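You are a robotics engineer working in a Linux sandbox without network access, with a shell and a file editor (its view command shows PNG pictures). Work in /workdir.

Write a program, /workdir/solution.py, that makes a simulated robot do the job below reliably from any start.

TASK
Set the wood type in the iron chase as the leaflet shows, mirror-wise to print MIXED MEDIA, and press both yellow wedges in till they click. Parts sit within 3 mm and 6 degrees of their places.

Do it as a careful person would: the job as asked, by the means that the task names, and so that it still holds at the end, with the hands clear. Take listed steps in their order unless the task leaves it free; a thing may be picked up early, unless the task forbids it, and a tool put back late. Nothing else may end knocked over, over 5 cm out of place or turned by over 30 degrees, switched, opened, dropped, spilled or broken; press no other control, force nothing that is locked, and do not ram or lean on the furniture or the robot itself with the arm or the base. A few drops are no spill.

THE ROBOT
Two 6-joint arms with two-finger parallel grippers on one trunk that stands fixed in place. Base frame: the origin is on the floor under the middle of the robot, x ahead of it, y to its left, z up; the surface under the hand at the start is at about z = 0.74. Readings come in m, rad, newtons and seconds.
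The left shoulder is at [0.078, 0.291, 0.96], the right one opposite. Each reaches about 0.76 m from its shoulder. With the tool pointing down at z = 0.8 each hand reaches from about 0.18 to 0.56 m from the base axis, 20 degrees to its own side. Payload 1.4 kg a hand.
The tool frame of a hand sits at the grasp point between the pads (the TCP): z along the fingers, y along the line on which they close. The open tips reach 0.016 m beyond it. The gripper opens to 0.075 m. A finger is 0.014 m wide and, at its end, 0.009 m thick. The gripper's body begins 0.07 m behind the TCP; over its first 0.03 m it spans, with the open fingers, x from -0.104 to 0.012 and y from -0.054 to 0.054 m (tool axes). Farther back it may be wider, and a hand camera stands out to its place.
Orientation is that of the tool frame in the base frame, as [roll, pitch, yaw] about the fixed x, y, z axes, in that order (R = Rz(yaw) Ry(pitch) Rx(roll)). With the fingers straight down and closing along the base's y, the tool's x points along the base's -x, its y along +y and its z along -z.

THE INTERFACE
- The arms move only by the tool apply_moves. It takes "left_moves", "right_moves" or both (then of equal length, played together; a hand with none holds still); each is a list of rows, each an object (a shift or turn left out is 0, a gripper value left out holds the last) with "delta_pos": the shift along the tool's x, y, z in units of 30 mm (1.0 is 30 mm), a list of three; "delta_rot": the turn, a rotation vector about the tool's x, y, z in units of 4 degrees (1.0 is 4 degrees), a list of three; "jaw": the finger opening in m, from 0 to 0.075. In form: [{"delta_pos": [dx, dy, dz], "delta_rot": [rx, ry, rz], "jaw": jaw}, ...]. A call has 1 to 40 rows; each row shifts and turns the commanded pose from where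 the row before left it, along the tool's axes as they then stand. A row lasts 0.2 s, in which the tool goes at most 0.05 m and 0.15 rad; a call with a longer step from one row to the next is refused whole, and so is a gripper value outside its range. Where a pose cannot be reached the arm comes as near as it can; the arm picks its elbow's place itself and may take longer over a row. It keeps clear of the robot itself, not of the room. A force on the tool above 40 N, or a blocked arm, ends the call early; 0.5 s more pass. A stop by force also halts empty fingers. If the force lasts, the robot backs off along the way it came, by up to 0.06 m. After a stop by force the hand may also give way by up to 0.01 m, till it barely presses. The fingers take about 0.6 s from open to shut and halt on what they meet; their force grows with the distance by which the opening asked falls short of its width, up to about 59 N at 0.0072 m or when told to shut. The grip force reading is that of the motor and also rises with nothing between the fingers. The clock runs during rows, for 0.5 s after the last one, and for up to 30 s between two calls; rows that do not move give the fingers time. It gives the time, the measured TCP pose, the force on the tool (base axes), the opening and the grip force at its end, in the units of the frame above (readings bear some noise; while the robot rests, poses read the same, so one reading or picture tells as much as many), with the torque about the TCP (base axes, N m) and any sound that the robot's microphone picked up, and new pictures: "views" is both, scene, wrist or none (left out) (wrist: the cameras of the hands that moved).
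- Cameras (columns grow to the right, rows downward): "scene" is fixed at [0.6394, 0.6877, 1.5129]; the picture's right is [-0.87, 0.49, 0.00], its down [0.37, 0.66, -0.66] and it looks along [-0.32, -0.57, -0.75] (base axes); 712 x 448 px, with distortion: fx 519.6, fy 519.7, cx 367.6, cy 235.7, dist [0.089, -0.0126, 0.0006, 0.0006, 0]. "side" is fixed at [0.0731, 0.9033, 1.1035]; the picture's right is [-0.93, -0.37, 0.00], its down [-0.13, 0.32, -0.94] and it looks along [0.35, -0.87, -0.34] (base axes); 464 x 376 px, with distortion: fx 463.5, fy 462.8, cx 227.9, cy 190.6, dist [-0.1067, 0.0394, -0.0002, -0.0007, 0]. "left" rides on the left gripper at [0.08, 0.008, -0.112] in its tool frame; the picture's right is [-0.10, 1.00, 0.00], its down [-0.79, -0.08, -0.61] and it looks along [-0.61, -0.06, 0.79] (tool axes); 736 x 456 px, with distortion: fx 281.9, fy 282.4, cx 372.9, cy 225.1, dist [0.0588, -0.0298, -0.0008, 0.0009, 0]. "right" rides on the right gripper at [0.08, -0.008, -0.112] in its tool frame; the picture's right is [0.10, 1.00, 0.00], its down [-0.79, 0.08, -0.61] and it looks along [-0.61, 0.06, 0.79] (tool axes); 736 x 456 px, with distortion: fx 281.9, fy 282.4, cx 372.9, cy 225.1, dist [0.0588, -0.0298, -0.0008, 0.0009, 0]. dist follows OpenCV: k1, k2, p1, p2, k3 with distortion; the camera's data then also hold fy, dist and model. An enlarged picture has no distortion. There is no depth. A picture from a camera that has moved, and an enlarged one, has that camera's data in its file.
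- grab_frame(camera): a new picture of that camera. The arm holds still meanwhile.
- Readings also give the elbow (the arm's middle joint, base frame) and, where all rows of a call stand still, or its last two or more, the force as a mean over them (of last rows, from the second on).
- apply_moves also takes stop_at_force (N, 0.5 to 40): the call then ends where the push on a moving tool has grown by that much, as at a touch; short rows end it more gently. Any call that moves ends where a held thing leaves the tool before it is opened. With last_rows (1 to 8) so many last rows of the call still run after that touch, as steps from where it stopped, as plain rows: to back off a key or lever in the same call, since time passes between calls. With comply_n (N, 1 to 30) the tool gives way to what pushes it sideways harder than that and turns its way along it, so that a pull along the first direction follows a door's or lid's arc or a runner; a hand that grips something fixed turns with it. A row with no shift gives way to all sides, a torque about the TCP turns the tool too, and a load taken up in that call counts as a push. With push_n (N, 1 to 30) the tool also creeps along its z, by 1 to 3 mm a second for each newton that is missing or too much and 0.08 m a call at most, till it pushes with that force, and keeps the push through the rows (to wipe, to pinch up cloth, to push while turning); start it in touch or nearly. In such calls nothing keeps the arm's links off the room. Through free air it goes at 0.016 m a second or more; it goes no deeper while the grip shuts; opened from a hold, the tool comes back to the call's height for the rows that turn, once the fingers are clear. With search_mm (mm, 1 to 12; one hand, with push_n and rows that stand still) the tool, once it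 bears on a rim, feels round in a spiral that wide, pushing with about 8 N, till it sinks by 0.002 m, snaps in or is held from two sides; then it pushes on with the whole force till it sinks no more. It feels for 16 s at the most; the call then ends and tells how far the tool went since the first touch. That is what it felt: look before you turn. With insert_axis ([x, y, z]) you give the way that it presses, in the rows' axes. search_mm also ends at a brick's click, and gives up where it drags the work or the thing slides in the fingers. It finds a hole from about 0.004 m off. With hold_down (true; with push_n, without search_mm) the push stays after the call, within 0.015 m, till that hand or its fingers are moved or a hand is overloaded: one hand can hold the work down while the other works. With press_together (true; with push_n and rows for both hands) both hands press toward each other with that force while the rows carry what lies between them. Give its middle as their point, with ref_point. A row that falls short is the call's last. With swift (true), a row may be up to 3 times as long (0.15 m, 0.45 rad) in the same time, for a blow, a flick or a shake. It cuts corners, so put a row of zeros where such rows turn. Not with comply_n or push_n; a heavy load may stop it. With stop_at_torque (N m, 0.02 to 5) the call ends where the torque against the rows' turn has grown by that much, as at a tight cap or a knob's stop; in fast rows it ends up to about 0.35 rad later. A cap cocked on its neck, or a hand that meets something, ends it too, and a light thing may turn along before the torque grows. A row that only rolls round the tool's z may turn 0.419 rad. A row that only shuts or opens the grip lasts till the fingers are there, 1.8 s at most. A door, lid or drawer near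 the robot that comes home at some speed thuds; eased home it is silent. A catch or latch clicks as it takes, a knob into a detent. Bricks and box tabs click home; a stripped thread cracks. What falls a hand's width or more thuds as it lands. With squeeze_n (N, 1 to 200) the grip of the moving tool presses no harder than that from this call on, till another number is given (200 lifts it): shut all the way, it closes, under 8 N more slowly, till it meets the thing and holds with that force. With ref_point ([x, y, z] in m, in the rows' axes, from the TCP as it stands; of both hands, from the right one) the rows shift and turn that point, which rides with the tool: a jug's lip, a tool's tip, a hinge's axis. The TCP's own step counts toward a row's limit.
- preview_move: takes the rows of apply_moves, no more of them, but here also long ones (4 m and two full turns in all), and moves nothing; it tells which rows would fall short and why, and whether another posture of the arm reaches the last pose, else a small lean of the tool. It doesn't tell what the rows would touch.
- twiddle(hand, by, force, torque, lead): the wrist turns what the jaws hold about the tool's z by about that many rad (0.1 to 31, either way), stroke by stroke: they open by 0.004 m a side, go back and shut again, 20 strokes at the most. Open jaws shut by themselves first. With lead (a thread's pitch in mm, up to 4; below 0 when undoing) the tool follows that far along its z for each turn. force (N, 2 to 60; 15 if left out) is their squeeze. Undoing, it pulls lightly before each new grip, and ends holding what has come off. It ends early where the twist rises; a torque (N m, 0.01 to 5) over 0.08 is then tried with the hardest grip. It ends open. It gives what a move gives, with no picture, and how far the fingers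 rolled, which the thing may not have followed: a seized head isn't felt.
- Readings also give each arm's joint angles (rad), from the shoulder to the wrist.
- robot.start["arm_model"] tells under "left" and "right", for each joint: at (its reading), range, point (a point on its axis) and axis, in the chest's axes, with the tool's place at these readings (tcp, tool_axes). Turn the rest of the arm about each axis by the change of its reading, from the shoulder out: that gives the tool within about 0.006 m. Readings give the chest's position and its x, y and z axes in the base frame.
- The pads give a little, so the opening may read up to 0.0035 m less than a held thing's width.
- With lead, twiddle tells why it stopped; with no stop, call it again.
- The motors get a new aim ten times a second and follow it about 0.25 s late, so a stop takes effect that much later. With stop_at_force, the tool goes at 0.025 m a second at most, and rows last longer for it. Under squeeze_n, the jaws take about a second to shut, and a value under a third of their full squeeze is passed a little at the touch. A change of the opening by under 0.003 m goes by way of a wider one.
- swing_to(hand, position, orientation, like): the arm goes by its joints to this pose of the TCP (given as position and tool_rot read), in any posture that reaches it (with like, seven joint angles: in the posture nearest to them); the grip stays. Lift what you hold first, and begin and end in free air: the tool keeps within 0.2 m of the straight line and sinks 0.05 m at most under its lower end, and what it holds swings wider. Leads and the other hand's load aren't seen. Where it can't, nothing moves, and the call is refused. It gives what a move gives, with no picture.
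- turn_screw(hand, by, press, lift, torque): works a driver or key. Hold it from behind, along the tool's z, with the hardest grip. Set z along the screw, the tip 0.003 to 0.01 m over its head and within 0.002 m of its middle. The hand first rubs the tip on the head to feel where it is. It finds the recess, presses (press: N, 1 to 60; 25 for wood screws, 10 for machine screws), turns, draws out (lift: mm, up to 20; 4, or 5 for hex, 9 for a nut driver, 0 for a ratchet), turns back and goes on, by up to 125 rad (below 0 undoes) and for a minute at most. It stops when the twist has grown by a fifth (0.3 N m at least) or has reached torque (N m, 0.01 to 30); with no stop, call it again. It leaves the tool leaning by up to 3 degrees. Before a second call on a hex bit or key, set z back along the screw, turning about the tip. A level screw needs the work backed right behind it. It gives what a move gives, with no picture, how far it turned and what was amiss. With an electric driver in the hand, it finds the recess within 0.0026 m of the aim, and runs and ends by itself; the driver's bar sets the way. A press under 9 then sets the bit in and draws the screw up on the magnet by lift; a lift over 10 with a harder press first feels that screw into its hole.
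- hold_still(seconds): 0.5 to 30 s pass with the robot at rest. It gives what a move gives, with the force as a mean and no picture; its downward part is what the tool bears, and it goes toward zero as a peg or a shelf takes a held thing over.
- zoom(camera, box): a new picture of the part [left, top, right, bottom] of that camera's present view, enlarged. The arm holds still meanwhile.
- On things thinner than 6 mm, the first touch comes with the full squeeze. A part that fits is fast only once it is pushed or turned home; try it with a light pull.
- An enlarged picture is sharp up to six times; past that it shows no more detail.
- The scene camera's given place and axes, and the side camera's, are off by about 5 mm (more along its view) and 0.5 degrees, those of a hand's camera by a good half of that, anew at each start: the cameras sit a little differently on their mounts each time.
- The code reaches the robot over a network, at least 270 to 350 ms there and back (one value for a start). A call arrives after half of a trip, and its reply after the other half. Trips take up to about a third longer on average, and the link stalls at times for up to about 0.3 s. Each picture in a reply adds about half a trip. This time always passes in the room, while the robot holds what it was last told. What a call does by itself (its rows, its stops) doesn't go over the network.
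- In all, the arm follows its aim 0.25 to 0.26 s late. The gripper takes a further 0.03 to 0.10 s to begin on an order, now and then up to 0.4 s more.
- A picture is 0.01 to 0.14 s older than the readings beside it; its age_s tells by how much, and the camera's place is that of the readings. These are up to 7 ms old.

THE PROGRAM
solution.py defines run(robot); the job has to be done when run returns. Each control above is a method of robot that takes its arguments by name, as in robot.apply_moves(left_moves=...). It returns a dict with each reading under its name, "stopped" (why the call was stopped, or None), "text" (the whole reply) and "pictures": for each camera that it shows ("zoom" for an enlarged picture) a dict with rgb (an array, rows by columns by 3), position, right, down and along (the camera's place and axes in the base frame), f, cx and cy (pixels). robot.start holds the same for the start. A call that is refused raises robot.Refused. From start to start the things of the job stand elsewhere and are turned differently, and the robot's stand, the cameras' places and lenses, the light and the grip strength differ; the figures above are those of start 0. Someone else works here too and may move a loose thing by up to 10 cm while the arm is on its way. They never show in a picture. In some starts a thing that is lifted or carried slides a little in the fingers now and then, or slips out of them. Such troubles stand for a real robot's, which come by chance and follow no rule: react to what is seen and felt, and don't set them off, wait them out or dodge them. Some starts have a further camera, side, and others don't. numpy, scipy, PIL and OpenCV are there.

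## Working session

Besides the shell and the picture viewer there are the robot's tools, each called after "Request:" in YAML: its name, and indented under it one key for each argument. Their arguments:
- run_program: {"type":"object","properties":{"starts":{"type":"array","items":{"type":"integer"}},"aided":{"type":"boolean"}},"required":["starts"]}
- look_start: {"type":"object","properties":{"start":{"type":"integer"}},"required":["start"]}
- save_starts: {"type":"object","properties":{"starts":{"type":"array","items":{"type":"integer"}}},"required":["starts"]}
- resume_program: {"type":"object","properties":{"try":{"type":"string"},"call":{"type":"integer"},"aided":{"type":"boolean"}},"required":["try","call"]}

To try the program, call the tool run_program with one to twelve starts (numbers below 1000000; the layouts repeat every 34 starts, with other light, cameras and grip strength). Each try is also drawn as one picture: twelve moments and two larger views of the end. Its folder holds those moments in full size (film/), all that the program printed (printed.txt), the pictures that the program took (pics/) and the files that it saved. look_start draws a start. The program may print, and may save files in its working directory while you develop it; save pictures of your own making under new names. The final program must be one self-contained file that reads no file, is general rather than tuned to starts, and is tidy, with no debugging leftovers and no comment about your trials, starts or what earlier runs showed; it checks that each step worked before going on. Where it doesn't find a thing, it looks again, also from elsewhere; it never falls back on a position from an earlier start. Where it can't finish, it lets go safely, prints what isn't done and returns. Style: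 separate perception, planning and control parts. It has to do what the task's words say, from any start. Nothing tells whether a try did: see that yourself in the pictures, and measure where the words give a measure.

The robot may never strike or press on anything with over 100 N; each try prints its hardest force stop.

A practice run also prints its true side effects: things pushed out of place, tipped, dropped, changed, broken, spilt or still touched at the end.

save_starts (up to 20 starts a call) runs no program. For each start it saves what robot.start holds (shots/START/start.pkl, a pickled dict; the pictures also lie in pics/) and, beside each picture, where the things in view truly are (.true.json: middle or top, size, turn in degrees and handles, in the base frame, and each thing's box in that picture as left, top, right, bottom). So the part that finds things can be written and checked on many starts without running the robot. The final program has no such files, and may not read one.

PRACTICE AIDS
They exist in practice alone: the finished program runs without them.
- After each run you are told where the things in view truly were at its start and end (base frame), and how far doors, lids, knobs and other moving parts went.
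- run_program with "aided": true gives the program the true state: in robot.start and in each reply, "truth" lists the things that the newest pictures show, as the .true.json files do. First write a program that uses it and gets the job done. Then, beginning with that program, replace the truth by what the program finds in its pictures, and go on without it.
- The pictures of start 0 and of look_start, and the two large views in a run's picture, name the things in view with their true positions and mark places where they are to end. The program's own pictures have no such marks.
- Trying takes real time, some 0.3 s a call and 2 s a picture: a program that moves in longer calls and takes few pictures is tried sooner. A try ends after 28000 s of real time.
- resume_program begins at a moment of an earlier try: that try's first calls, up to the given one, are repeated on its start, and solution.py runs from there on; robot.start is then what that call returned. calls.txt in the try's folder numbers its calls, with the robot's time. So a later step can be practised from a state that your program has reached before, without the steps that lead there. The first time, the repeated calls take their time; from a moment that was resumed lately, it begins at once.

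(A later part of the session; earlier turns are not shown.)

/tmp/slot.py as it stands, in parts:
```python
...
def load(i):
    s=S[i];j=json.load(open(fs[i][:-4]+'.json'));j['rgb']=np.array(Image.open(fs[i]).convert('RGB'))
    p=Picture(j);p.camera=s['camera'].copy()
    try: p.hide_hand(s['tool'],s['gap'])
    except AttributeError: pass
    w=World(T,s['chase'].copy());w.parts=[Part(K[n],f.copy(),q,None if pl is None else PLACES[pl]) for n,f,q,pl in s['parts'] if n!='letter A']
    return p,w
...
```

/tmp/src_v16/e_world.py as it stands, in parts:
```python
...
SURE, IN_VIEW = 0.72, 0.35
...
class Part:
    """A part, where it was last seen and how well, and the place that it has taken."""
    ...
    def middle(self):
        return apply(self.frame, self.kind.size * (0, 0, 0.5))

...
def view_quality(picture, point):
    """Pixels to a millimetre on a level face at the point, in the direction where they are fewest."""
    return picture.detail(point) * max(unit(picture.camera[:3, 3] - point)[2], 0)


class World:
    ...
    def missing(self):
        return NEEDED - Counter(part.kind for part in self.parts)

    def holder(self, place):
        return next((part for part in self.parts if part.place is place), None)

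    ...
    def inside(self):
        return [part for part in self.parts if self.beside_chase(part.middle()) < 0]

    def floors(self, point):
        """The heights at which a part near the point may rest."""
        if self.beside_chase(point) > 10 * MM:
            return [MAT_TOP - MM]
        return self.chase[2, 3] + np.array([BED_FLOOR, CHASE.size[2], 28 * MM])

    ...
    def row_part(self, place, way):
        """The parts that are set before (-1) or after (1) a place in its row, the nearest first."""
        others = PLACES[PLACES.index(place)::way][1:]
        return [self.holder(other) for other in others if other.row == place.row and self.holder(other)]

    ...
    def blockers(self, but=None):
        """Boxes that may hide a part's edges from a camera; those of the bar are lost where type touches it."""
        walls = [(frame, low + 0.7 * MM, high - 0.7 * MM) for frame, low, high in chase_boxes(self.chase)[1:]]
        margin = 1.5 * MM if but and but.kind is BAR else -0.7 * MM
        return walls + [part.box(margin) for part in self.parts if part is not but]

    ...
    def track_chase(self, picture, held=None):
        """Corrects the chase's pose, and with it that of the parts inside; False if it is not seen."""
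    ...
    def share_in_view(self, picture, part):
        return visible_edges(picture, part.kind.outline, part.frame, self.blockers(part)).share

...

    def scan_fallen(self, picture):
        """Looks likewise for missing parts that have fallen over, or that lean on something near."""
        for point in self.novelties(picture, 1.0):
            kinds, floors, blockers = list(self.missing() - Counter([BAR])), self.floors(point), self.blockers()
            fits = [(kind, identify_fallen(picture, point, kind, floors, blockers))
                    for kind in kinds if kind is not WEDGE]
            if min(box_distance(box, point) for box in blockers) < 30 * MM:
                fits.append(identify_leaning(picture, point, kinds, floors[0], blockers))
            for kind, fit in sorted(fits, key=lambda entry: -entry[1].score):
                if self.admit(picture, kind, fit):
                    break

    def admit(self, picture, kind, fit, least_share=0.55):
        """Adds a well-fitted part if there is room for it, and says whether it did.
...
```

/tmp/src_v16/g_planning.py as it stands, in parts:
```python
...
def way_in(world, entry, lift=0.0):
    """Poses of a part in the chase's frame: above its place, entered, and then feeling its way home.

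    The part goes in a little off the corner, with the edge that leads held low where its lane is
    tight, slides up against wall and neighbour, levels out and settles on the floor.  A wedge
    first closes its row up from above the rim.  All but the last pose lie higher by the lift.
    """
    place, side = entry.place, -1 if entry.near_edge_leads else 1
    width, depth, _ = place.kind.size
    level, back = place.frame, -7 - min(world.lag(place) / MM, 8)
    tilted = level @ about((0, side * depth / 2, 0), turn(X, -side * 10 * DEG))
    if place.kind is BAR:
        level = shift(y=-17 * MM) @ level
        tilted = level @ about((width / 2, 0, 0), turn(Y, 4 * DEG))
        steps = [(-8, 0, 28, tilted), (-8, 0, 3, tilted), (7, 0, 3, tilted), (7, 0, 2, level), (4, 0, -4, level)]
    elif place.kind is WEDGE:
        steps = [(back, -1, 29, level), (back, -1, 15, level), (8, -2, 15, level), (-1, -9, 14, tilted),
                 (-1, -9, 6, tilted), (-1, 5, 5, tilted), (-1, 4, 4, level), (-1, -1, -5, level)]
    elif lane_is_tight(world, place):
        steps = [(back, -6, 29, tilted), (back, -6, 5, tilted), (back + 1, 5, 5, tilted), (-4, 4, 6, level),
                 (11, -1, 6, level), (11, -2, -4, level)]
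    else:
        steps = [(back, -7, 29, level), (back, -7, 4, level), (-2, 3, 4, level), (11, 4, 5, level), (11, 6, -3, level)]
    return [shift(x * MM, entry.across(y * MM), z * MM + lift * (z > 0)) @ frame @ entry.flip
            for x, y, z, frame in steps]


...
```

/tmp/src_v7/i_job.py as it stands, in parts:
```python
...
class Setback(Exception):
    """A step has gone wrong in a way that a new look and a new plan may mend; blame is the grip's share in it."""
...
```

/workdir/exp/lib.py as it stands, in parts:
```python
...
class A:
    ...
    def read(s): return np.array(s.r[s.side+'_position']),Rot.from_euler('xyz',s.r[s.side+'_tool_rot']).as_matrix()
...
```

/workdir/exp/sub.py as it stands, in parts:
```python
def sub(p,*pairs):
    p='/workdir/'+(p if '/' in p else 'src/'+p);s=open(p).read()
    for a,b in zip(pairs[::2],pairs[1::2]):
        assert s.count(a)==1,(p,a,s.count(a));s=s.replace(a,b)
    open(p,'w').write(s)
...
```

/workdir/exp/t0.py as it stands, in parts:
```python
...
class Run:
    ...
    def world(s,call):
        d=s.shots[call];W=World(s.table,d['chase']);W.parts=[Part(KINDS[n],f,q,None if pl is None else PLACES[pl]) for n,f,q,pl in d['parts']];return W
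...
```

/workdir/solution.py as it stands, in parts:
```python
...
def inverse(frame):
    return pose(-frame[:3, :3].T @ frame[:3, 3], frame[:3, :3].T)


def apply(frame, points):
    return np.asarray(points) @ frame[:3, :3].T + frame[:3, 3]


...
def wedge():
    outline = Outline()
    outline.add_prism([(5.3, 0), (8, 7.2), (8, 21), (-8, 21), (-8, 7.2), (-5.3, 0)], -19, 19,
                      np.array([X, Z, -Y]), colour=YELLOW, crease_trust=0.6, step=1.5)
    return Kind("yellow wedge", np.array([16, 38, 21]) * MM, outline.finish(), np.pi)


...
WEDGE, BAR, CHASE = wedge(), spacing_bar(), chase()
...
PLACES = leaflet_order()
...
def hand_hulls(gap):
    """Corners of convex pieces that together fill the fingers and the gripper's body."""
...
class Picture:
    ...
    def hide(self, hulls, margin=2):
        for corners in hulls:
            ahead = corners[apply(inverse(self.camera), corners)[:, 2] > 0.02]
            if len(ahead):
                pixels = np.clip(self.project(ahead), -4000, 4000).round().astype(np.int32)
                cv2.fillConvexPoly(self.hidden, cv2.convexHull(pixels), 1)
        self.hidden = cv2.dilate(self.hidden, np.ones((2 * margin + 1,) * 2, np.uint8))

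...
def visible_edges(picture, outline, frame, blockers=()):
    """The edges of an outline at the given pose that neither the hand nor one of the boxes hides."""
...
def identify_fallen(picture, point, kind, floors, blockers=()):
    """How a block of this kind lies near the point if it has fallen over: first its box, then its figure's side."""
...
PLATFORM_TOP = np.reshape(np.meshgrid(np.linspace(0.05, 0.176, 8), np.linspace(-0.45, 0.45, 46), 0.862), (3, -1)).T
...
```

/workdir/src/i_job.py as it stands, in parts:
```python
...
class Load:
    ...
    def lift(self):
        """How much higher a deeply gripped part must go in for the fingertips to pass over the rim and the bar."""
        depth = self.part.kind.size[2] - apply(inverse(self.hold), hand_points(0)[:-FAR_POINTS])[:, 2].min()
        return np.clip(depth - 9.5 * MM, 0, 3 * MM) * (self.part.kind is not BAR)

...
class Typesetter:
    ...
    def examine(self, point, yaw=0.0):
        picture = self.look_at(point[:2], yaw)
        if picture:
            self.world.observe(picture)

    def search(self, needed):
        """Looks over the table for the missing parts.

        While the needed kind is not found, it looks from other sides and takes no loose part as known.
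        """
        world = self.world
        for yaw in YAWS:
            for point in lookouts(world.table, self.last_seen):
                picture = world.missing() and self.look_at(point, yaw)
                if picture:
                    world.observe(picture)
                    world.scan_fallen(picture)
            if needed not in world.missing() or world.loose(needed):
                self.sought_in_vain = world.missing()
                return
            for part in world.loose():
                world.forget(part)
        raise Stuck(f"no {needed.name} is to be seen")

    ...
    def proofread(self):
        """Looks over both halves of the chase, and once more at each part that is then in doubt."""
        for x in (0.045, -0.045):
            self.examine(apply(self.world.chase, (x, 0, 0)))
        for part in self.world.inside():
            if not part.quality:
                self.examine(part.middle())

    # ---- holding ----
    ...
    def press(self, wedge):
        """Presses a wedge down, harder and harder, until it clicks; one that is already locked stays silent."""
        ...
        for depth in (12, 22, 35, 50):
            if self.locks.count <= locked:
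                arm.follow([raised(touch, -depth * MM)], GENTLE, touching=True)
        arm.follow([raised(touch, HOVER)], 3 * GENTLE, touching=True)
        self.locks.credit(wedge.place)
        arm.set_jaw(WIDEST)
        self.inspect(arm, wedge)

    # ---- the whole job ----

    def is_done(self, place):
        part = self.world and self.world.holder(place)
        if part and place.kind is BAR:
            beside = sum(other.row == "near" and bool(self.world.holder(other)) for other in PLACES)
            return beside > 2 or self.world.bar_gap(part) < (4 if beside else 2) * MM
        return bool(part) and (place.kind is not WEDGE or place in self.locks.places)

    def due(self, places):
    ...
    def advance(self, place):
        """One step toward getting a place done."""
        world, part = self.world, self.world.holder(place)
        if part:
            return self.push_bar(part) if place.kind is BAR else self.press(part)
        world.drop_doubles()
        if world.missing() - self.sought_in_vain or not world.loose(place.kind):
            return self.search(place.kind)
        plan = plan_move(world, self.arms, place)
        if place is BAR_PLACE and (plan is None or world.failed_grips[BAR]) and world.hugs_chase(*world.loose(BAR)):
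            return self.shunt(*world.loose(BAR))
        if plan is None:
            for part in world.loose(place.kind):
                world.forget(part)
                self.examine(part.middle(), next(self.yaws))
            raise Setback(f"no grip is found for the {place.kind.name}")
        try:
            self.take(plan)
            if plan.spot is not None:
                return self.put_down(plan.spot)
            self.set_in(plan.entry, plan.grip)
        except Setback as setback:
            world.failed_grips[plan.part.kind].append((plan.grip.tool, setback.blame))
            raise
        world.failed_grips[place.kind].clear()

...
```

```bash
cd /workdir; export OMP_NUM_THREADS=1 OPENBLAS_NUM_THREADS=1; python3 - <<'EOF'
exec(open('/workdir/exp/sub.py').read())
sub('e_world.py',
'''    def scan_fallen(self, picture):
''','''    def scan_toppled(self, picture):
        """Looks in the empty places for missing blocks that have toppled there; the bare bed may half pass for one."""
        for place in PLACES:
            kind, top = place.kind, apply(self.chase @ place.frame, place.kind.size * Z)
            if (kind in self.missing() and kind not in (BAR, WEDGE) and not self.holder(place)
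                    and view_quality(picture, top) > 1.0):
                fit = identify_fallen(picture, top, kind, self.floors(top)[:1], self.blockers())
                if fit.score > SURE + 0.08:
                    self.admit(picture, kind, fit)

    def scan_fallen(self, picture):
''',
'Looks likewise for missing parts that have fallen over','Looks everywhere for missing parts that have fallen over')
sub('g_planning.py',
'''    first closes its row up from above the rim.  All but the last pose lie higher by the lift.
''','''    comes down over the rim, since it would topple a block on whose edge it landed, and from there
    first closes its row up.  All but the last pose lie higher by the lift.
''',
'''[(back, -1, 29, level), (back, -1, 15, level), (8, -2, 15, level), (-1, -9, 14, tilted),''',
'''[(back - 6, -1, 29, level), (back - 6, -1, 15, level), (8, -2, 15, level), (-1, -9, 14, tilted),''')
sub('i_job.py',
'''                    world.scan_fallen(picture)
''','''                    world.scan_toppled(picture)
                    world.scan_fallen(picture)
''',
'''        for part in self.world.inside():
            if not part.quality:
                self.examine(part.middle())
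''','''        self.clear_doubts(self.world.inside())

    def clear_doubts(self, parts):
        for part in parts:
            if not part.quality:
                self.examine(part.middle())
''',
'''    # ---- the whole job ----
''','''    def lock(self, wedge):
        """Presses a wedge home, unless a second look at what is in doubt in its row shows a fault."""
        row = [wedge] + self.world.row_part(wedge.place, -1)
        self.clear_doubts(row)
        if not all(self.world.holder(part.place) is part and part.place for part in row):
            raise Setback("the row is not fit to be locked")
        self.press(wedge)

    # ---- the whole job ----
''',
'else self.press(part)','else self.lock(part)')
sub('i_job.py','all(self.world.holder(part.place) is part and part.place for part in row)','all(part.place and self.world.holder(part.place) is part for part in row)')
EOF
python3 build.py; python3 exp/dry.py 13 | tail -3; awk 'length>120' solution.py; cp solution.py /tmp/solution_v17.py; rm -rf /tmp/src_v17; cp -r src /tmp/src_v17; diff /tmp/solution_v15.py solution.py; grep -n "def detail" -A10 solution.py
```

```text
2471 lines
The type is set and both wedges have clicked.
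13 rows 2949 calls 301 pics 171 cpu 25
1218a1219,1228
>     def scan_toppled(self, picture):
>         """Looks in the empty places for missing blocks that have toppled there; the bare bed may half pass for one."""
>         for place in PLACES:
>             kind, top = place.kind, apply(self.chase @ place.frame, place.kind.size * Z)
>             if (kind in self.missing() and kind not in (BAR, WEDGE) and not self.holder(place)
>                     and view_quality(picture, top) > 1.0):
>                 fit = identify_fallen(picture, top, kind, self.floors(top)[:1], self.blockers())
>                 if fit.score > SURE + 0.08:
>                     self.admit(picture, kind, fit)
> 
1220c1230
<         """Looks likewise for missing parts that have fallen over, or that lean on something near."""
---
>         """Looks everywhere for missing parts that have fallen over, or that lean on something near."""
1569c1579,1580
<     first closes its row up from above the rim.  All but the last pose lie higher by the lift.
---
>     comes down over the rim, since it would topple a block on whose edge it landed, and from there
>     first closes its row up.  All but the last pose lie higher by the lift.
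1580c1591
<         steps = [(back, -1, 29, level), (back, -1, 15, level), (8, -2, 15, level), (-1, -9, 14, tilted),
---
>         steps = [(back - 6, -1, 29, level), (back - 6, -1, 15, level), (8, -2, 15, level), (-1, -9, 14, tilted),
1838a1850,1867
> class Locks:
>     """Which wedges are locked, by ear: each click has locked one, and each pop has freed one or the other."""
> 
>     def __init__(self):
>         self.count, self.places = 0, set()
> 
>     def hear(self, reply):
>         heard = str(reply.get("heard"))
>         self.count = max(self.count + heard.count("snap") + heard.count("click") - heard.count("pop"), 0)
>         if "pop" in heard:
>             self.places.clear()
> 
>     def credit(self, place):
>         """Takes a wedge that has just been pressed as locked, if a click is not yet accounted for."""
>         if self.count > len(self.places):
>             self.places.add(place)
> 
> 
1840c1869
<     """An arm with its gripper and camera; clicks counts those heard during its calls."""
---
>     """An arm with its gripper and camera; it passes the sounds of its calls on to the locks."""
1842c1871
<     def __init__(self, robot, side):
---
>     def __init__(self, robot, side, locks):
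1844c1873
<         self.robot, self.clicks = robot, 0
---
>         self.robot, self.locks = robot, locks
1863c1892
<         self.clicks += any(sound in str(reply.get("heard")) for sound in ("snap", "click"))
---
>         self.locks.hear(reply)
2009,2010c2038,2039
<         self.arms = [Arm(robot, side) for side in SIDES]
<         self.world, self.load, self.clicked = None, None, set()
---
>         self.world, self.load, self.locks = None, None, Locks()
>         self.arms = [Arm(robot, side, self.locks) for side in SIDES]
2107a2137
>                     world.scan_toppled(picture)
2145c2175,2178
<         for part in self.world.inside():
---
>         self.clear_doubts(self.world.inside())
> 
>     def clear_doubts(self, parts):
>         for part in parts:
2262c2295
<         load, world, place, clicks, dive = self.load, self.world, entry.place, self.load.arm.clicks, 0.0
---
>         load, world, place, locked, dive = self.load, self.world, entry.place, self.locks.count, 0.0
2273,2275c2306
<             if place.kind is WEDGE and load.arm.clicks > clicks:
<                 self.clicked.add(place)
<             if place in self.clicked or world.is_seated(load.part, place, 8.5 * MM):
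---
>             if self.locks.count > locked or world.is_seated(load.part, place, 8.5 * MM):
2337c2368
<         """Presses a wedge down, harder and harder, until it clicks."""
---
>         """Presses a wedge down, harder and harder, until it clicks; one that is already locked stays silent."""
2340c2371
<         clicks = arm.clicks
---
>         locked = self.locks.count
2342c2373
<             if arm.clicks == clicks:
---
>             if self.locks.count <= locked:
2345,2346c2376
<         if arm.clicks > clicks:
<             self.clicked.add(wedge.place)
---
>         self.locks.credit(wedge.place)
2349a2380,2387
>     def lock(self, wedge):
>         """Presses a wedge home, unless a second look at what is in doubt in its row shows a fault."""
>         row = [wedge] + self.world.row_part(wedge.place, -1)
>         self.clear_doubts(row)
>         if not all(part.place and self.world.holder(part.place) is part for part in row):
>             raise Setback("the row is not fit to be locked")
>         self.press(wedge)
> 
2357c2395
<         return bool(part) and (place.kind is not WEDGE or place in self.clicked)
---
>         return bool(part) and (place.kind is not WEDGE or place in self.locks.places)
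2361c2399
<         locked = [place.row for place in self.clicked]
---
>         locked = [place.row for place in self.locks.places]
2368c2406
<             return self.push_bar(part) if place.kind is BAR else self.press(part)
---
>             return self.push_bar(part) if place.kind is BAR else self.lock(part)
440:    def detail(self, point):
441-        """Pixels to a millimetre at a point."""
442-        return self.focal[0] * MM / max((point - self.camera[:3, 3]) @ self.camera[:3, 2], 0.02)
443-
444-    def hide(self, hulls, margin=2):
445-        for corners in hulls:
446-            ahead = corners[apply(inverse(self.camera), corners)[:, 2] > 0.02]
447-            if len(ahead):
448-                pixels = np.clip(self.project(ahead), -4000, 4000).round().astype(np.int32)
449-                cv2.fillConvexPoly(self.hidden, cv2.convexHull(pixels), 1)
450-        self.hidden = cv2.dilate(self.hidden, np.ones((2 * margin + 1,) * 2, np.uint8))
```

```bash
cd /workdir; export OMP_NUM_THREADS=1 OPENBLAS_NUM_THREADS=1; python3 - <<'EOF'
exec(open('/workdir/exp/sub.py').read())
sub('e_world.py',
'''            kind, top = place.kind, apply(self.chase @ place.frame, place.kind.size * Z)
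            if (kind in self.missing() and kind not in (BAR, WEDGE) and not self.holder(place)
                    and view_quality(picture, top) > 1.0):
''','''            kind, frame = place.kind, self.chase @ place.frame
            top = apply(frame, kind.size * Z)
            if (kind in self.missing() and kind not in (BAR, WEDGE) and not self.holder(place)
                    and view_quality(picture, top) > 1.0 and self.share_in_view(picture, Part(kind, frame)) > IN_VIEW):
''')
EOF
python3 build.py; awk 'length>120' solution.py; cp solution.py /tmp/solution_v17.py; rm -rf /tmp/src_v17; cp -r src /tmp/src_v17
cat > /tmp/slot3.py <<'EOF'
import sys; sys.argv=sys.argv[:1]
exec(open('/tmp/slot.py').read())
found=[]
for i in range(150,len(S)):
    if S[i]['gap']<0.045: continue
    p,w=load(i);p.hide([apply(S[i]['tool'],h) for h in hand_hulls(S[i]['gap'])]+[PLATFORM_TOP])
    if visible_edges(p,CHASE.outline,w.chase).share>0.2: w.track_chase(p)
    n=len(w.parts);w.scan_toppled(p)
    for q in w.parts[n:]: found.append((i,q.kind.name,np.round(apply(inverse(w.chase),q.middle())*1e3).tolist()))
print(len(S),found)
EOF
python3 /tmp/slot3.py; python3 build.py exp/dev.py
```

```text
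2472 lines
208 [(152, 'letter A', [-56.0, -29.0, 23.0]), (153, 'letter A', [-55.0, -29.0, 22.0]), (154, 'letter A', [-55.0, -29.0, 22.0]), (155, 'letter A', [-55.0, -30.0, 23.0]), (161, 'letter A', [-54.0, -29.0, 21.0]), (168, 'letter A', [-56.0, -30.0, 22.0]), (169, 'letter A', [-56.0, -29.0, 20.0]), (171, 'letter A', [-57.0, -29.0, 20.0]), (172, 'letter A', [-57.0, -29.0, 20.0]), (174, 'letter A', [-55.0, -29.0, 21.0]), (175, 'letter A', [-57.0, -29.0, 20.0]), (186, 'letter A', [-54.0, -30.0, 23.0])]
2590 lines
```

Request:
run_program:
  starts: [3820,3820,3820]
  aided: true

```text
start 3820: the program ran to its end; ended at 920 s after 413 calls; force stops 0; side effects: none; picture: runs/072_start3820/film.png
truly, at the start (base frame, m): iron chase middle [0.382, 0.05, 0.754], turned -90.0 degrees; letter m block middle [0.562, 0.232, 0.758], turned -7.0 degrees; letter i block middle [0.273, -0.11, 0.756], turned -134.0 degrees; letter x block middle [0.538, 0.285, 0.758], turned 98.0 degrees; letter e block middle [0.347, -0.141, 0.758], turned -96.0 degrees; letter d block middle [0.454, 0.195, 0.758], turned -99.0 degrees; red diamond block middle [0.253, -0.171, 0.752], turned -178.0 degrees; blue star block middle [0.425, -0.355, 0.755], turned -39.0 degrees; letter m block middle [0.404, 0.277, 0.758], turned -160.0 degrees; letter e block middle [0.527, -0.301, 0.758], turned 57.0 degrees; letter d block middle [0.277, 0.119, 0.757], turned -122.0 degrees; letter i block middle [0.348, -0.322, 0.758], turned -149.0 degrees; letter a block middle [0.545, 0.111, 0.758], turned 33.0 degrees; spacing bar middle [0.483, 0.058, 0.752], turned 94.0 degrees; yellow wedge middle [0.548, -0.087, 0.756], turned 142.0 degrees; yellow wedge middle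 [0.366, -0.101, 0.756], turned -96.0 degrees
truly, at the end (base frame, m): iron chase middle [0.383, 0.05, 0.754], turned -90.0 degrees; letter m block middle [0.412, -0.026, 0.763], turned -90.0 degrees; letter i block middle [0.353, 0.084, 0.763], turned 90.0 degrees; letter x block middle [0.412, 0.024, 0.763], turned -90.0 degrees; letter e block middle [0.412, 0.051, 0.763], turned -90.0 degrees; letter d block middle [0.412, 0.078, 0.763], turned -90.0 degrees; red diamond block middle [0.412, 0.109, 0.763], turned 90.0 degrees; blue star block middle [0.353, -0.029, 0.763], turned 90.0 degrees; letter m block middle [0.353, 0.005, 0.763], turned -90.0 degrees; letter e block middle [0.353, 0.035, 0.763], turned -90.0 degrees; letter d block middle [0.353, 0.062, 0.763], turned -90.0 degrees; letter i block middle [0.412, 0.0, 0.763], turned -90.0 degrees; letter a block middle [0.353, 0.109, 0.763], turned -90.0 degrees; spacing bar middle [0.383, 0.05, 0.757], turned 90.0 degrees; yellow wedge middle [0.353, 0.135, 0.762], turned -89.0 degrees; yellow wedge middle [0.412, 0.135, 0.762], turned -90.0 degrees
The type is set and both wedges have clicked.
```

```bash
cd /workdir; cp /tmp/solution_v17.py solution.py; for r in runs/072_*; do echo == $r; grep -E "HEARD|plan_move -> yellow|track_chase.*yellow|inspect -> yellow| press$|!!" $r/log.txt | cut -c1-190; done
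```

```text
== runs/072_start3820
#346 plan_move -> yellow wedge left cost 0.8 pitch +15 tool(x[1. -0. -0.3] y[-0. -1. 0.]) open 54 (380.1 -103.3 744.8 | 0.1 1.0 y85.1) DIRECT
#357 track_chase True [-1. -0.3 -1. -0.2 0.6 -0.2] yellow wedge inchase(-99.9 32.2 45.2 | -0.1 -1.7 y-179.8) TRUE(-99.0 33.0 45.5 | tilt 1 y0)
#363 track_chase True [1. -1.2 -0.7 -0. 0.2 -0.2] yellow wedge inchase(-85.1 29.6 6.4 | 0.4 3.0 y-179.8) TRUE(-86.0 30.0 5.5 | tilt 2 y0)
#366 inspect -> yellow wedge inchase(-87.4 29.4 8.9 | -0.1 1.5 y-179.8) TRUE(-85.0 30.0 6.5 | tilt 0 y0) place [-83.6 31.1]
#366 press
#373 HEARD apply_moves 'snap'
#376 inspect -> yellow wedge inchase(-86.8 29.7 7.5 | -0.8 0.9 y-179.9) TRUE(-85.0 30.0 5.5 | tilt 0 y0) place [-83.6 31.1]
#376 plan_move -> yellow wedge right cost 1.3 pitch +30 tool(x[0.9 -0. -0.5] y[-0. -1. 0.]) open 54 (557.3 -94.1 739.4 | 0.3 1.1 y142.3) DIRECT
#389 track_chase True [-3.5 1. 3.4 0.6 0.3 -0.6] yellow wedge inchase(-95.3 -31.5 37.8 | -0.9 -0.7 y0.7) TRUE(-92.0 -30.0 38.5 | tilt 1 y0)
#395 track_chase True [0.2 -0.3 -1.5 0.2 0. -0.1] yellow wedge inchase(-88.0 -27.7 8.7 | -1.1 3.7 y-0.1) TRUE(-85.0 -27.0 9.5 | tilt 3 y-1)
#398 inspect -> yellow wedge inchase(-85.6 -29.1 6.5 | -0.2 0.1 y0.9) TRUE(-85.0 -29.0 6.5 | tilt 0 y1) place [-83.6 -26.9]
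#398 press
#405 HEARD apply_moves 'snap'
#408 inspect -> yellow wedge inchase(-85.3 -29.1 7.4 | -0.1 -4.0 y0.3) TRUE(-85.0 -30.0 5.5 | tilt 0 y1) place [-83.6 -26.9]
```

```bash
cd /workdir; cmp solution.py /tmp/solution_v17.py && echo plain; grep -c "_S\[\|pickle\|truth" solution.py; for s in 3995 4030 4065 4100 4135 4170 4205 4240 4275 4310; do ls -d runs/*_start$s shots/$s 2>/dev/null; done
```

```text
plain
0
```

Request:
run_program:
  starts: [3995,4030,4065,4100,4135,4170,4205,4240,4275,4310]

```text
start 3995: the program ran to its end; ended at 1039 s after 464 calls; force stops 0; side effects: none; picture: runs/073_start3995/film.png
truly, at the start (base frame, m): iron chase middle [0.482, 0.05, 0.754], turned -90.0 degrees; letter m block middle [0.418, 0.25, 0.758], turned 50.0 degrees; letter i block middle [0.508, -0.305, 0.758], turned -29.0 degrees; letter x block middle [0.66, 0.312, 0.758], turned -13.0 degrees; letter e block middle [0.647, -0.231, 0.758], turned 28.0 degrees; letter d block middle [0.517, 0.203, 0.758], turned -41.0 degrees; red diamond block middle [0.37, -0.069, 0.756], turned 30.0 degrees; blue star block middle [0.557, -0.215, 0.758], turned 22.0 degrees; letter m block middle [0.525, 0.428, 0.758], turned -96.0 degrees; letter e block middle [0.43, -0.299, 0.758], turned 48.0 degrees; letter d block middle [0.41, 0.312, 0.758], turned -54.0 degrees; letter i block middle [0.688, -0.091, 0.758], turned -162.0 degrees; letter a block middle [0.361, 0.119, 0.754], turned 85.0 degrees; spacing bar middle [0.633, 0.09, 0.752], turned 85.0 degrees; yellow wedge middle [0.567, 0.356, 0.756], turned -87.0 degrees; yellow wedge middle [0.362, -0.164, 0.75], turned -162.0 degrees
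truly, at the end (base frame, m): iron chase middle [0.483, 0.049, 0.754], turned -90.0 degrees; letter m block middle [0.512, -0.026, 0.763], turned -90.0 degrees; letter i block middle [0.512, 0.0, 0.763], turned 90.0 degrees; letter x block middle [0.512, 0.024, 0.763], turned -90.0 degrees; letter e block middle [0.454, 0.035, 0.763], turned -90.0 degrees; letter d block middle [0.454, 0.062, 0.763], turned -90.0 degrees; red diamond block middle [0.512, 0.109, 0.763], turned -90.0 degrees; blue star block middle [0.453, -0.029, 0.763], turned 90.0 degrees; letter m block middle [0.453, 0.005, 0.763], turned -90.0 degrees; letter e block middle [0.512, 0.051, 0.763], turned -90.0 degrees; letter d block middle [0.512, 0.078, 0.763], turned -90.0 degrees; letter i block middle [0.454, 0.084, 0.763], turned 90.0 degrees; letter a block middle [0.454, 0.109, 0.763], turned -90.0 degrees; spacing bar middle [0.483, 0.049, 0.757], turned -90.0 degrees; yellow wedge middle [0.512, 0.135, 0.762], turned 90.0 degrees; yellow wedge middle [0.453, 0.135, 0.762], turned -90.0 degrees
Setback: the fingers have missed the spacing bar.
Setback: the letter E is not where it was.
The type is set and both wedges have clicked.

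start 4030: the program ran to its end; ended at 1221 s after 543 calls; force stops 0; side effects: none; picture: runs/073_start4030/film.png
truly, at the start (base frame, m): iron chase middle [0.476, 0.149, 0.754], turned -91.0 degrees; letter m block middle [0.585, 0.176, 0.758], turned 60.0 degrees; letter i block middle [0.369, 0.223, 0.756], turned 29.0 degrees; letter x block middle [0.361, 0.161, 0.755], turned -108.0 degrees; letter e block middle [0.624, -0.03, 0.758], turned -39.0 degrees; letter d block middle [0.462, 0.297, 0.758], turned 4.0 degrees; red diamond block middle [0.397, -0.092, 0.758], turned 141.0 degrees; blue star block middle [0.58, 0.098, 0.758], turned 137.0 degrees; letter m block middle [0.497, 0.378, 0.758], turned 150.0 degrees; letter e block middle [0.543, -0.259, 0.752], turned -93.0 degrees; letter d block middle [0.641, 0.242, 0.758], turned -161.0 degrees; letter i block middle [0.676, 0.099, 0.758], turned -176.0 degrees; letter a block middle [0.413, 0.307, 0.758], turned -15.0 degrees; spacing bar middle [0.638, 0.373, 0.752], turned 93.0 degrees; yellow wedge middle [0.441, 0.537, 0.756], turned 153.0 degrees; yellow wedge middle [0.525, -0.099, 0.756], turned -147.0 degrees
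truly, at the end (base frame, m): iron chase middle [0.476, 0.149, 0.754], turned -91.0 degrees; letter m block middle [0.447, 0.104, 0.763], turned -91.0 degrees; letter i block middle [0.505, 0.099, 0.763], turned -91.0 degrees; letter x block middle [0.506, 0.123, 0.763], turned 89.0 degrees; letter e block middle [0.447, 0.135, 0.763], turned -91.0 degrees; letter d block middle [0.506, 0.177, 0.763], turned -91.0 degrees; red diamond block middle [0.507, 0.208, 0.763], turned 89.0 degrees; blue star block middle [0.446, 0.071, 0.763], turned 89.0 degrees; letter m block middle [0.505, 0.073, 0.763], turned -91.0 degrees; letter e block middle [0.506, 0.15, 0.763], turned -91.0 degrees; letter d block middle [0.447, 0.161, 0.763], turned -91.0 degrees; letter i block middle [0.447, 0.184, 0.763], turned 89.0 degrees; letter a block middle [0.448, 0.209, 0.763], turned -91.0 degrees; spacing bar middle [0.477, 0.148, 0.757], turned 89.0 degrees; yellow wedge middle [0.507, 0.234, 0.762], turned -90.0 degrees; yellow wedge middle [0.448, 0.235, 0.762], turned 89.0 degrees
Setback: the red diamond does not go in.
Setback: the spacing bar lies otherwise than thought.
Setback: the fingers have missed the spacing bar.
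The type is set and both wedges have clicked.

start 4065: the program ran to its end; ended at 1202 s after 527 calls; force stops 0; side effects: none; picture: runs/073_start4065/film.png
truly, at the start (base frame, m): iron chase middle [0.482, 0.1, 0.754], turned -90.0 degrees; letter m block middle [0.598, 0.255, 0.758], turned 54.0 degrees; letter i block middle [0.617, -0.283, 0.758], turned 5.0 degrees; letter x block middle [0.505, 0.372, 0.758], turned -99.0 degrees; letter e block middle [0.674, 0.184, 0.758], turned 7.0 degrees; letter d block middle [0.369, 0.313, 0.755], turned 139.0 degrees; red diamond block middle [0.47, -0.289, 0.758], turned 104.0 degrees; blue star block middle [0.65, -0.134, 0.758], turned 25.0 degrees; letter m block middle [0.447, 0.435, 0.758], turned -161.0 degrees; letter e block middle [0.542, -0.177, 0.758], turned 58.0 degrees; letter d block middle [0.509, 0.3, 0.758], turned -108.0 degrees; letter i block middle [0.401, -0.172, 0.758], turned 139.0 degrees; letter a block middle [0.657, 0.383, 0.758], turned -23.0 degrees; spacing bar middle [0.62, 0.041, 0.752], turned 120.0 degrees; yellow wedge middle [0.385, 0.182, 0.756], turned 47.0 degrees; yellow wedge middle [0.561, -0.321, 0.75], turned -22.0 degrees
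truly, at the end (base frame, m): iron chase middle [0.483, 0.099, 0.754], turned -90.0 degrees; letter m block middle [0.512, 0.023, 0.763], turned -90.0 degrees; letter i block middle [0.454, 0.134, 0.763], turned -90.0 degrees; letter x block middle [0.513, 0.073, 0.763], turned 90.0 degrees; letter e block middle [0.454, 0.085, 0.763], turned -90.0 degrees; letter d block middle [0.513, 0.128, 0.763], turned -90.0 degrees; red diamond block middle [0.513, 0.159, 0.763], turned 90.0 degrees; blue star block middle [0.453, 0.021, 0.763], turned 90.0 degrees; letter m block middle [0.454, 0.055, 0.763], turned -90.0 degrees; letter e block middle [0.513, 0.101, 0.763], turned -90.0 degrees; letter d block middle [0.454, 0.112, 0.763], turned -90.0 degrees; letter i block middle [0.513, 0.05, 0.763], turned 90.0 degrees; letter a block middle [0.454, 0.159, 0.763], turned -90.0 degrees; spacing bar middle [0.483, 0.099, 0.757], turned 89.0 degrees; yellow wedge middle [0.513, 0.185, 0.762], turned -90.0 degrees; yellow wedge middle [0.454, 0.185, 0.762], turned -91.0 degrees
Setback: the yellow wedge has shifted in the fingers.
The type is set and both wedges have clicked.

start 4100: the program ran to its end; ended at 979 s after 412 calls; force stops 0; side effects: none; picture: runs/073_start4100/film.png
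truly, at the start (base frame, m): iron chase middle [0.427, 0.043, 0.754], turned -90.0 degrees; letter m block middle [0.323, 0.273, 0.757], turned 166.0 degrees; letter i block middle [0.309, -0.016, 0.755], turned -80.0 degrees; letter x block middle [0.393, 0.419, 0.758], turned -58.0 degrees; letter e block middle [0.547, -0.33, 0.758], turned 32.0 degrees; letter d block middle [0.442, 0.258, 0.758], turned 85.0 degrees; red diamond block middle [0.395, -0.281, 0.758], turned 78.0 degrees; blue star block middle [0.598, -0.239, 0.758], turned 177.0 degrees; letter m block middle [0.607, 0.189, 0.758], turned 72.0 degrees; letter e block middle [0.464, -0.352, 0.757], turned -130.0 degrees; letter d block middle [0.502, 0.454, 0.752], turned -92.0 degrees; letter i block middle [0.442, -0.117, 0.758], turned -176.0 degrees; letter a block middle [0.544, 0.115, 0.758], turned -14.0 degrees; spacing bar middle [0.563, -0.023, 0.752], turned -110.0 degrees; yellow wedge middle [0.332, 0.082, 0.756], turned 171.0 degrees; yellow wedge middle [0.337, -0.208, 0.756], turned -178.0 degrees
truly, at the end (base frame, m): iron chase middle [0.427, 0.042, 0.754], turned -90.0 degrees; letter m block middle [0.457, -0.034, 0.763], turned -90.0 degrees; letter i block middle [0.398, 0.077, 0.763], turned -90.0 degrees; letter x block middle [0.457, 0.016, 0.763], turned 90.0 degrees; letter e block middle [0.398, 0.028, 0.763], turned -90.0 degrees; letter d block middle [0.457, 0.07, 0.763], turned -90.0 degrees; red diamond block middle [0.456, 0.102, 0.763], turned 90.0 degrees; blue star block middle [0.398, -0.036, 0.763], turned -90.0 degrees; letter m block middle [0.398, -0.003, 0.763], turned -90.0 degrees; letter e block middle [0.457, 0.044, 0.763], turned -90.0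 degrees; letter d block middle [0.398, 0.054, 0.763], turned -90.0 degrees; letter i block middle [0.457, -0.007, 0.763], turned -90.0 degrees; letter a block middle [0.398, 0.102, 0.763], turned -90.0 degrees; spacing bar middle [0.427, 0.042, 0.757], turned -90.0 degrees; yellow wedge middle [0.456, 0.128, 0.762], turned 90.0 degrees; yellow wedge middle [0.398, 0.128, 0.762], turned -90.0 degrees
The type is set and both wedges have clicked.

start 4135: the program ran to its end; ended at 1035 s after 478 calls; force stops 0; side effects: none; picture: runs/073_start4135/film.png
truly, at the start (base frame, m): iron chase middle [0.432, 0.1, 0.754], turned -90.0 degrees; letter m block middle [0.604, 0.21, 0.758], turned -78.0 degrees; letter i block middle [0.469, -0.041, 0.758], turned -69.0 degrees; letter x block middle [0.321, 0.36, 0.756], turned 150.0 degrees; letter e block middle [0.418, -0.289, 0.758], turned -120.0 degrees; letter d block middle [0.315, 0.268, 0.755], turned 158.0 degrees; red diamond block middle [0.554, -0.278, 0.758], turned -95.0 degrees; blue star block middle [0.51, -0.159, 0.758], turned -65.0 degrees; letter m block middle [0.627, 0.314, 0.758], turned 164.0 degrees; letter e block middle [0.625, -0.219, 0.758], turned 149.0 degrees; letter d block middle [0.423, 0.277, 0.758], turned -44.0 degrees; letter i block middle [0.304, -0.042, 0.752], turned 142.0 degrees; letter a block middle [0.426, 0.451, 0.758], turned 80.0 degrees; spacing bar middle [0.599, 0.061, 0.752], turned -102.0 degrees; yellow wedge middle [0.524, 0.462, 0.756], turned -159.0 degrees; yellow wedge middle [0.458, -0.134, 0.756], turned -156.0 degrees
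truly, at the end (base frame, m): iron chase middle [0.433, 0.1, 0.754], turned -90.0 degrees; letter m block middle [0.462, 0.024, 0.763], turned -90.0 degrees; letter i block middle [0.403, 0.135, 0.763], turned -90.0 degrees; letter x block middle [0.462, 0.074, 0.763], turned 90.0 degrees; letter e block middle [0.462, 0.102, 0.763], turned -90.0 degrees; letter d block middle [0.403, 0.112, 0.763], turned -90.0 degrees; red diamond block middle [0.462, 0.159, 0.763], turned -90.0 degrees; blue star block middle [0.403, 0.021, 0.763], turned -90.0 degrees; letter m block middle [0.403, 0.055, 0.763], turned -90.0 degrees; letter e block middle [0.403, 0.085, 0.763], turned -90.0 degrees; letter d block middle [0.462, 0.128, 0.763], turned -90.0 degrees; letter i block middle [0.462, 0.05, 0.763], turned 90.0 degrees; letter a block middle [0.403, 0.16, 0.763], turned -90.0 degrees; spacing bar middle [0.433, 0.099, 0.757], turned -90.0 degrees; yellow wedge middle [0.462, 0.185, 0.762], turned 89.0 degrees; yellow wedge middle [0.403, 0.185, 0.762], turned 90.0 degrees
Setback: the fingers do not get around the spacing bar.
Setback: the blue star is not where it was.
The type is set and both wedges have clicked.

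start 4170: the program ran to its end; ended at 905 s after 428 calls; force stops 0; side effects: none; picture: runs/073_start4170/film.png
truly, at the start (base frame, m): iron chase middle [0.382, 0.05, 0.754], turned -90.0 degrees; letter m block middle [0.502, 0.273, 0.758], turned -118.0 degrees; letter i block middle [0.415, -0.11, 0.758], turned 175.0 degrees; letter x block middle [0.458, 0.374, 0.758], turned 166.0 degrees; letter e block middle [0.254, -0.035, 0.752], turned -170.0 degrees; letter d block middle [0.345, 0.377, 0.758], turned -57.0 degrees; red diamond block middle [0.525, -0.261, 0.758], turned 73.0 degrees; blue star block middle [0.496, -0.066, 0.758], turned -155.0 degrees; letter m block middle [0.564, 0.338, 0.758], turned -84.0 degrees; letter e block middle [0.416, -0.283, 0.758], turned 74.0 degrees; letter d block middle [0.277, 0.146, 0.757], turned 155.0 degrees; letter i block middle [0.541, 0.05, 0.758], turned 53.0 degrees; letter a block middle [0.44, 0.247, 0.758], turned 92.0 degrees; spacing bar middle [0.566, -0.092, 0.752], turned -96.0 degrees; yellow wedge middle [0.558, 0.184, 0.756], turned 36.0 degrees; yellow wedge middle [0.287, -0.269, 0.756], turned 47.0 degrees
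truly, at the end (base frame, m): iron chase middle [0.382, 0.05, 0.754], turned -90.0 degrees; letter m block middle [0.412, -0.026, 0.763], turned -90.0 degrees; letter i block middle [0.412, 0.0, 0.763], turned -90.0 degrees; letter x block middle [0.412, 0.024, 0.763], turned 90.0 degrees; letter e block middle [0.353, 0.035, 0.763], turned -90.0 degrees; letter d block middle [0.412, 0.078, 0.763], turned -90.0 degrees; red diamond block middle [0.412, 0.109, 0.763], turned 90.0 degrees; blue star block middle [0.353, -0.029, 0.763], turned -90.0 degrees; letter m block middle [0.353, 0.005, 0.763], turned -90.0 degrees; letter e block middle [0.412, 0.051, 0.763], turned -90.0 degrees; letter d block middle [0.353, 0.062, 0.763], turned -90.0 degrees; letter i block middle [0.353, 0.084, 0.763], turned 90.0 degrees; letter a block middle [0.353, 0.109, 0.763], turned -90.0 degrees; spacing bar middle [0.383, 0.049, 0.757], turned -90.0 degrees; yellow wedge middle [0.412, 0.135, 0.762], turned -91.0 degrees; yellow wedge middle [0.353, 0.135, 0.762], turned 90.0 degrees
Setback: the letter D is not where it was.
Setback: the letter D lies otherwise than thought.
The type is set and both wedges have clicked.

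start 4205: the program ran to its end; ended at 1178 s after 527 calls; force stops 0; side effects: none; picture: runs/073_start4205/film.png
truly, at the start (base frame, m): iron chase middle [0.462, 0.058, 0.754], turned -92.0 degrees; letter m block middle [0.572, 0.354, 0.758], turned -117.0 degrees; letter i block middle [0.406, -0.315, 0.758], turned -63.0 degrees; letter x block middle [0.473, 0.465, 0.755], turned -42.0 degrees; letter e block middle [0.58, -0.083, 0.758], turned 78.0 degrees; letter d block middle [0.641, 0.219, 0.758], turned 112.0 degrees; red diamond block middle [0.375, -0.19, 0.758], turned -165.0 degrees; blue star block middle [0.71, -0.207, 0.752], turned -12.0 degrees; letter m block middle [0.427, 0.258, 0.758], turned -88.0 degrees; letter e block middle [0.578, 0.058, 0.758], turned -172.0 degrees; letter d block middle [0.361, -0.077, 0.758], turned -43.0 degrees; letter i block middle [0.463, -0.158, 0.758], turned 36.0 degrees; letter a block middle [0.574, 0.272, 0.758], turned 177.0 degrees; spacing bar middle [0.654, -0.012, 0.752], turned 90.0 degrees; yellow wedge middle [0.372, 0.24, 0.756], turned -76.0 degrees; yellow wedge middle [0.65, -0.248, 0.756], turned 43.0 degrees
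truly, at the end (base frame, m): iron chase middle [0.463, 0.057, 0.754], turned -92.0 degrees; letter m block middle [0.432, 0.013, 0.763], turned -92.0 degrees; letter i block middle [0.435, 0.093, 0.763], turned 88.0 degrees; letter x block middle [0.492, 0.03, 0.763], turned -92.0 degrees; letter e block middle [0.433, 0.044, 0.763], turned -92.0 degrees; letter d block middle [0.434, 0.07, 0.763], turned -92.0 degrees; red diamond block middle [0.494, 0.115, 0.763], turned 88.0 degrees; blue star block middle [0.431, -0.02, 0.763], turned 88.0 degrees; letter m block middle [0.49, -0.02, 0.763], turned -92.0 degrees; letter e block middle [0.492, 0.058, 0.763], turned -92.0 degrees; letter d block middle [0.493, 0.084, 0.763], turned -92.0 degrees; letter i block middle [0.491, 0.007, 0.763], turned 88.0 degrees; letter a block middle [0.436, 0.118, 0.763], turned -92.0 degrees; spacing bar middle [0.463, 0.057, 0.757], turned 88.0 degrees; yellow wedge middle [0.495, 0.142, 0.762], turned 88.0 degrees; yellow wedge middle [0.436, 0.143, 0.762], turned 88.0 degrees
Setback: the fingers do not get around the red diamond.
The type is set and both wedges have clicked.

start 4240: the program ran to its end; ended at 1063 s after 342 calls; force stops 0; side effects: none; picture: runs/073_start4240/film.png
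truly, at the start (base frame, m): iron chase middle [0.374, 0.076, 0.754], turned -90.0 degrees; letter m block middle [0.538, 0.298, 0.758], turned 60.0 degrees; letter i block middle [0.471, 0.047, 0.758], turned -163.0 degrees; letter x block middle [0.256, 0.409, 0.755], turned -26.0 degrees; letter e block middle [0.428, -0.298, 0.758], turned -4.0 degrees; letter d block middle [0.426, 0.425, 0.758], turned -117.0 degrees; red diamond block middle [0.535, -0.058, 0.758], turned -12.0 degrees; blue star block middle [0.27, 0.076, 0.757], turned 83.0 degrees; letter m block middle [0.409, 0.286, 0.758], turned 107.0 degrees; letter e block middle [0.472, -0.225, 0.758], turned -154.0 degrees; letter d block middle [0.278, 0.274, 0.758], turned -153.0 degrees; letter i block middle [0.301, -0.089, 0.758], turned 33.0 degrees; letter a block middle [0.492, 0.439, 0.758], turned -40.0 degrees; spacing bar middle [0.519, 0.075, 0.752], turned -88.0 degrees; yellow wedge middle [0.335, 0.414, 0.756], turned 116.0 degrees; yellow wedge middle [0.547, -0.267, 0.756], turned -51.0 degrees
truly, at the end (base frame, m): iron chase middle [0.375, 0.076, 0.754], turned -90.0 degrees; letter m block middle [0.538, 0.298, 0.758], turned 60.0 degrees; letter i block middle [0.471, 0.046, 0.758], turned -163.0 degrees; letter x block middle [0.404, 0.05, 0.763], turned -90.0 degrees; letter e block middle [0.428, -0.298, 0.758], turned -4.0 degrees; letter d block middle [0.427, 0.425, 0.758], turned -117.0 degrees; red diamond block middle [0.404, 0.135, 0.763], turned 90.0 degrees; blue star block middle [0.345, -0.09, 0.761], turned -162.0 degrees; letter m block middle [0.404, 0.0, 0.763], turned -90.0 degrees; letter e block middle [0.404, 0.077, 0.763], turned -90.0 degrees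; letter d block middle [0.404, 0.104, 0.763], turned -90.0 degrees; letter i block middle [0.404, 0.026, 0.763], turned 90.0 degrees; letter a block middle [0.492, 0.439, 0.758], turned -40.0 degrees; spacing bar middle [0.374, 0.0, 0.767], turned 91.0 degrees; yellow wedge middle [0.336, 0.413, 0.756], turned 116.0 degrees; yellow wedge middle [0.548, -0.267, 0.756], turned -51.0 degrees
Setback: the spacing bar lies otherwise than thought.
Setback: the spacing bar lies otherwise than thought.
Setback: the blue star does not go in.
Setback: the blue star is not where it was.
Setback: the blue star lies otherwise than thought.
Setback: the blue star does not go in.
Setback: the blue star is not where it was.
Setback: the blue star is not where it was.
Stopped, since no blue star is to be seen.
Not done: spacing bar (middle row), blue star (near row), letter M (near row), letter E (near row), letter D (near row), letter I (near row), letter A (near row), yellow wedge (far row), yellow wedge (near row).

start 4275: the program ran to its end; ended at 1026 s after 455 calls; force stops 0; side effects: none; picture: runs/073_start4275/film.png
truly, at the start (base frame, m): iron chase middle [0.479, 0.166, 0.754], turned -90.0 degrees; letter m block middle [0.589, 0.337, 0.758], turned -109.0 degrees; letter i block middle [0.502, -0.162, 0.758], turned 173.0 degrees; letter x block middle [0.352, 0.165, 0.752], turned 125.0 degrees; letter e block middle [0.52, -0.106, 0.758], turned 109.0 degrees; letter d block middle [0.667, 0.405, 0.758], turned 89.0 degrees; red diamond block middle [0.681, -0.11, 0.758], turned 139.0 degrees; blue star block middle [0.442, -0.138, 0.758], turned -73.0 degrees; letter m block middle [0.434, 0.502, 0.758], turned 116.0 degrees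; letter e block middle [0.541, -0.231, 0.756], turned 15.0 degrees; letter d block middle [0.51, 0.436, 0.758], turned -20.0 degrees; letter i block middle [0.568, 0.185, 0.758], turned -8.0 degrees; letter a block middle [0.534, 0.508, 0.758], turned -17.0 degrees; spacing bar middle [0.624, 0.166, 0.752], turned -88.0 degrees; yellow wedge middle [0.674, 0.305, 0.756], turned 178.0 degrees; yellow wedge middle [0.495, -0.025, 0.756], turned -26.0 degrees
truly, at the end (base frame, m): iron chase middle [0.479, 0.165, 0.754], turned -90.0 degrees; letter m block middle [0.45, 0.12, 0.763], turned -90.0 degrees; letter i block middle [0.45, 0.2, 0.763], turned -90.0 degrees; letter x block middle [0.509, 0.139, 0.763], turned 90.0 degrees; letter e block middle [0.45, 0.151, 0.763], turned -90.0 degrees; letter d block middle [0.45, 0.177, 0.763], turned -90.0 degrees; red diamond block middle [0.509, 0.224, 0.763], turned -90.0 degrees; blue star block middle [0.45, 0.087, 0.763], turned -90.0 degrees; letter m block middle [0.509, 0.089, 0.763], turned -90.0 degrees; letter e block middle [0.509, 0.167, 0.763], turned -90.0 degrees; letter d block middle [0.509, 0.193, 0.763], turned -90.0 degrees; letter i block middle [0.509, 0.116, 0.763], turned -90.0 degrees; letter a block middle [0.451, 0.225, 0.763], turned -90.0 degrees; spacing bar middle [0.48, 0.165, 0.757], turned 90.0 degrees; yellow wedge middle [0.45, 0.251, 0.762], turned 90.0 degrees; yellow wedge middle [0.509, 0.251, 0.762], turned -90.0 degrees
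The type is set and both wedges have clicked.

start 4310: the program ran to its end; ended at 996 s after 464 calls; force stops 0; side effects: none; picture: runs/073_start4310/film.png
truly, at the start (base frame, m): iron chase middle [0.332, 0.15, 0.754], turned -90.0 degrees; letter m block middle [0.479, 0.264, 0.758], turned -57.0 degrees; letter i block middle [0.446, -0.231, 0.758], turned -174.0 degrees; letter x block middle [0.374, 0.325, 0.758], turned 76.0 degrees; letter e block middle [0.436, -0.087, 0.758], turned 70.0 degrees; letter d block middle [0.212, 0.341, 0.755], turned 140.0 degrees; red diamond block middle [0.536, -0.141, 0.758], turned -24.0 degrees; blue star block middle [0.291, -0.209, 0.758], turned -117.0 degrees; letter m block middle [0.339, 0.497, 0.758], turned 157.0 degrees; letter e block middle [0.494, -0.249, 0.756], turned 138.0 degrees; letter d block middle [0.215, 0.226, 0.754], turned 170.0 degrees; letter i block middle [0.254, -0.127, 0.758], turned -168.0 degrees; letter a block middle [0.235, 0.448, 0.758], turned 100.0 degrees; spacing bar middle [0.483, 0.124, 0.752], turned -52.0 degrees; yellow wedge middle [0.401, 0.567, 0.748], turned -68.0 degrees; yellow wedge middle [0.376, -0.261, 0.748], turned -116.0 degrees
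truly, at the end (base frame, m): iron chase middle [0.332, 0.149, 0.754], turned -90.0 degrees; letter m block middle [0.362, 0.074, 0.763], turned -90.0 degrees; letter i block middle [0.362, 0.1, 0.763], turned -90.0 degrees; letter x block middle [0.362, 0.124, 0.763], turned -90.0 degrees; letter e block middle [0.303, 0.135, 0.763], turned -90.0 degrees; letter d block middle [0.303, 0.162, 0.763], turned -90.0 degrees; red diamond block middle [0.362, 0.209, 0.763], turned 90.0 degrees; blue star block middle [0.303, 0.071, 0.763], turned -90.0 degrees; letter m block middle [0.303, 0.105, 0.763], turned -90.0 degrees; letter e block middle [0.362, 0.151, 0.763], turned -90.0 degrees; letter d block middle [0.362, 0.178, 0.763], turned -90.0 degrees; letter i block middle [0.303, 0.184, 0.763], turned -90.0 degrees; letter a block middle [0.303, 0.209, 0.763], turned -90.0 degrees; spacing bar middle [0.333, 0.149, 0.757], turned -90.0 degrees; yellow wedge middle [0.362, 0.235, 0.762], turned 90.0 degrees; yellow wedge middle [0.303, 0.235, 0.762], turned -90.0 degrees
Setback: the yellow wedge lies otherwise than thought.
Setback: the yellow wedge lies otherwise than thought.
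Setback: the letter I lies otherwise than thought.
Setback: the spacing bar is not where it was.
Setback: the letter D has slipped from the fingers.
The type is set and both wedges have clicked.
```

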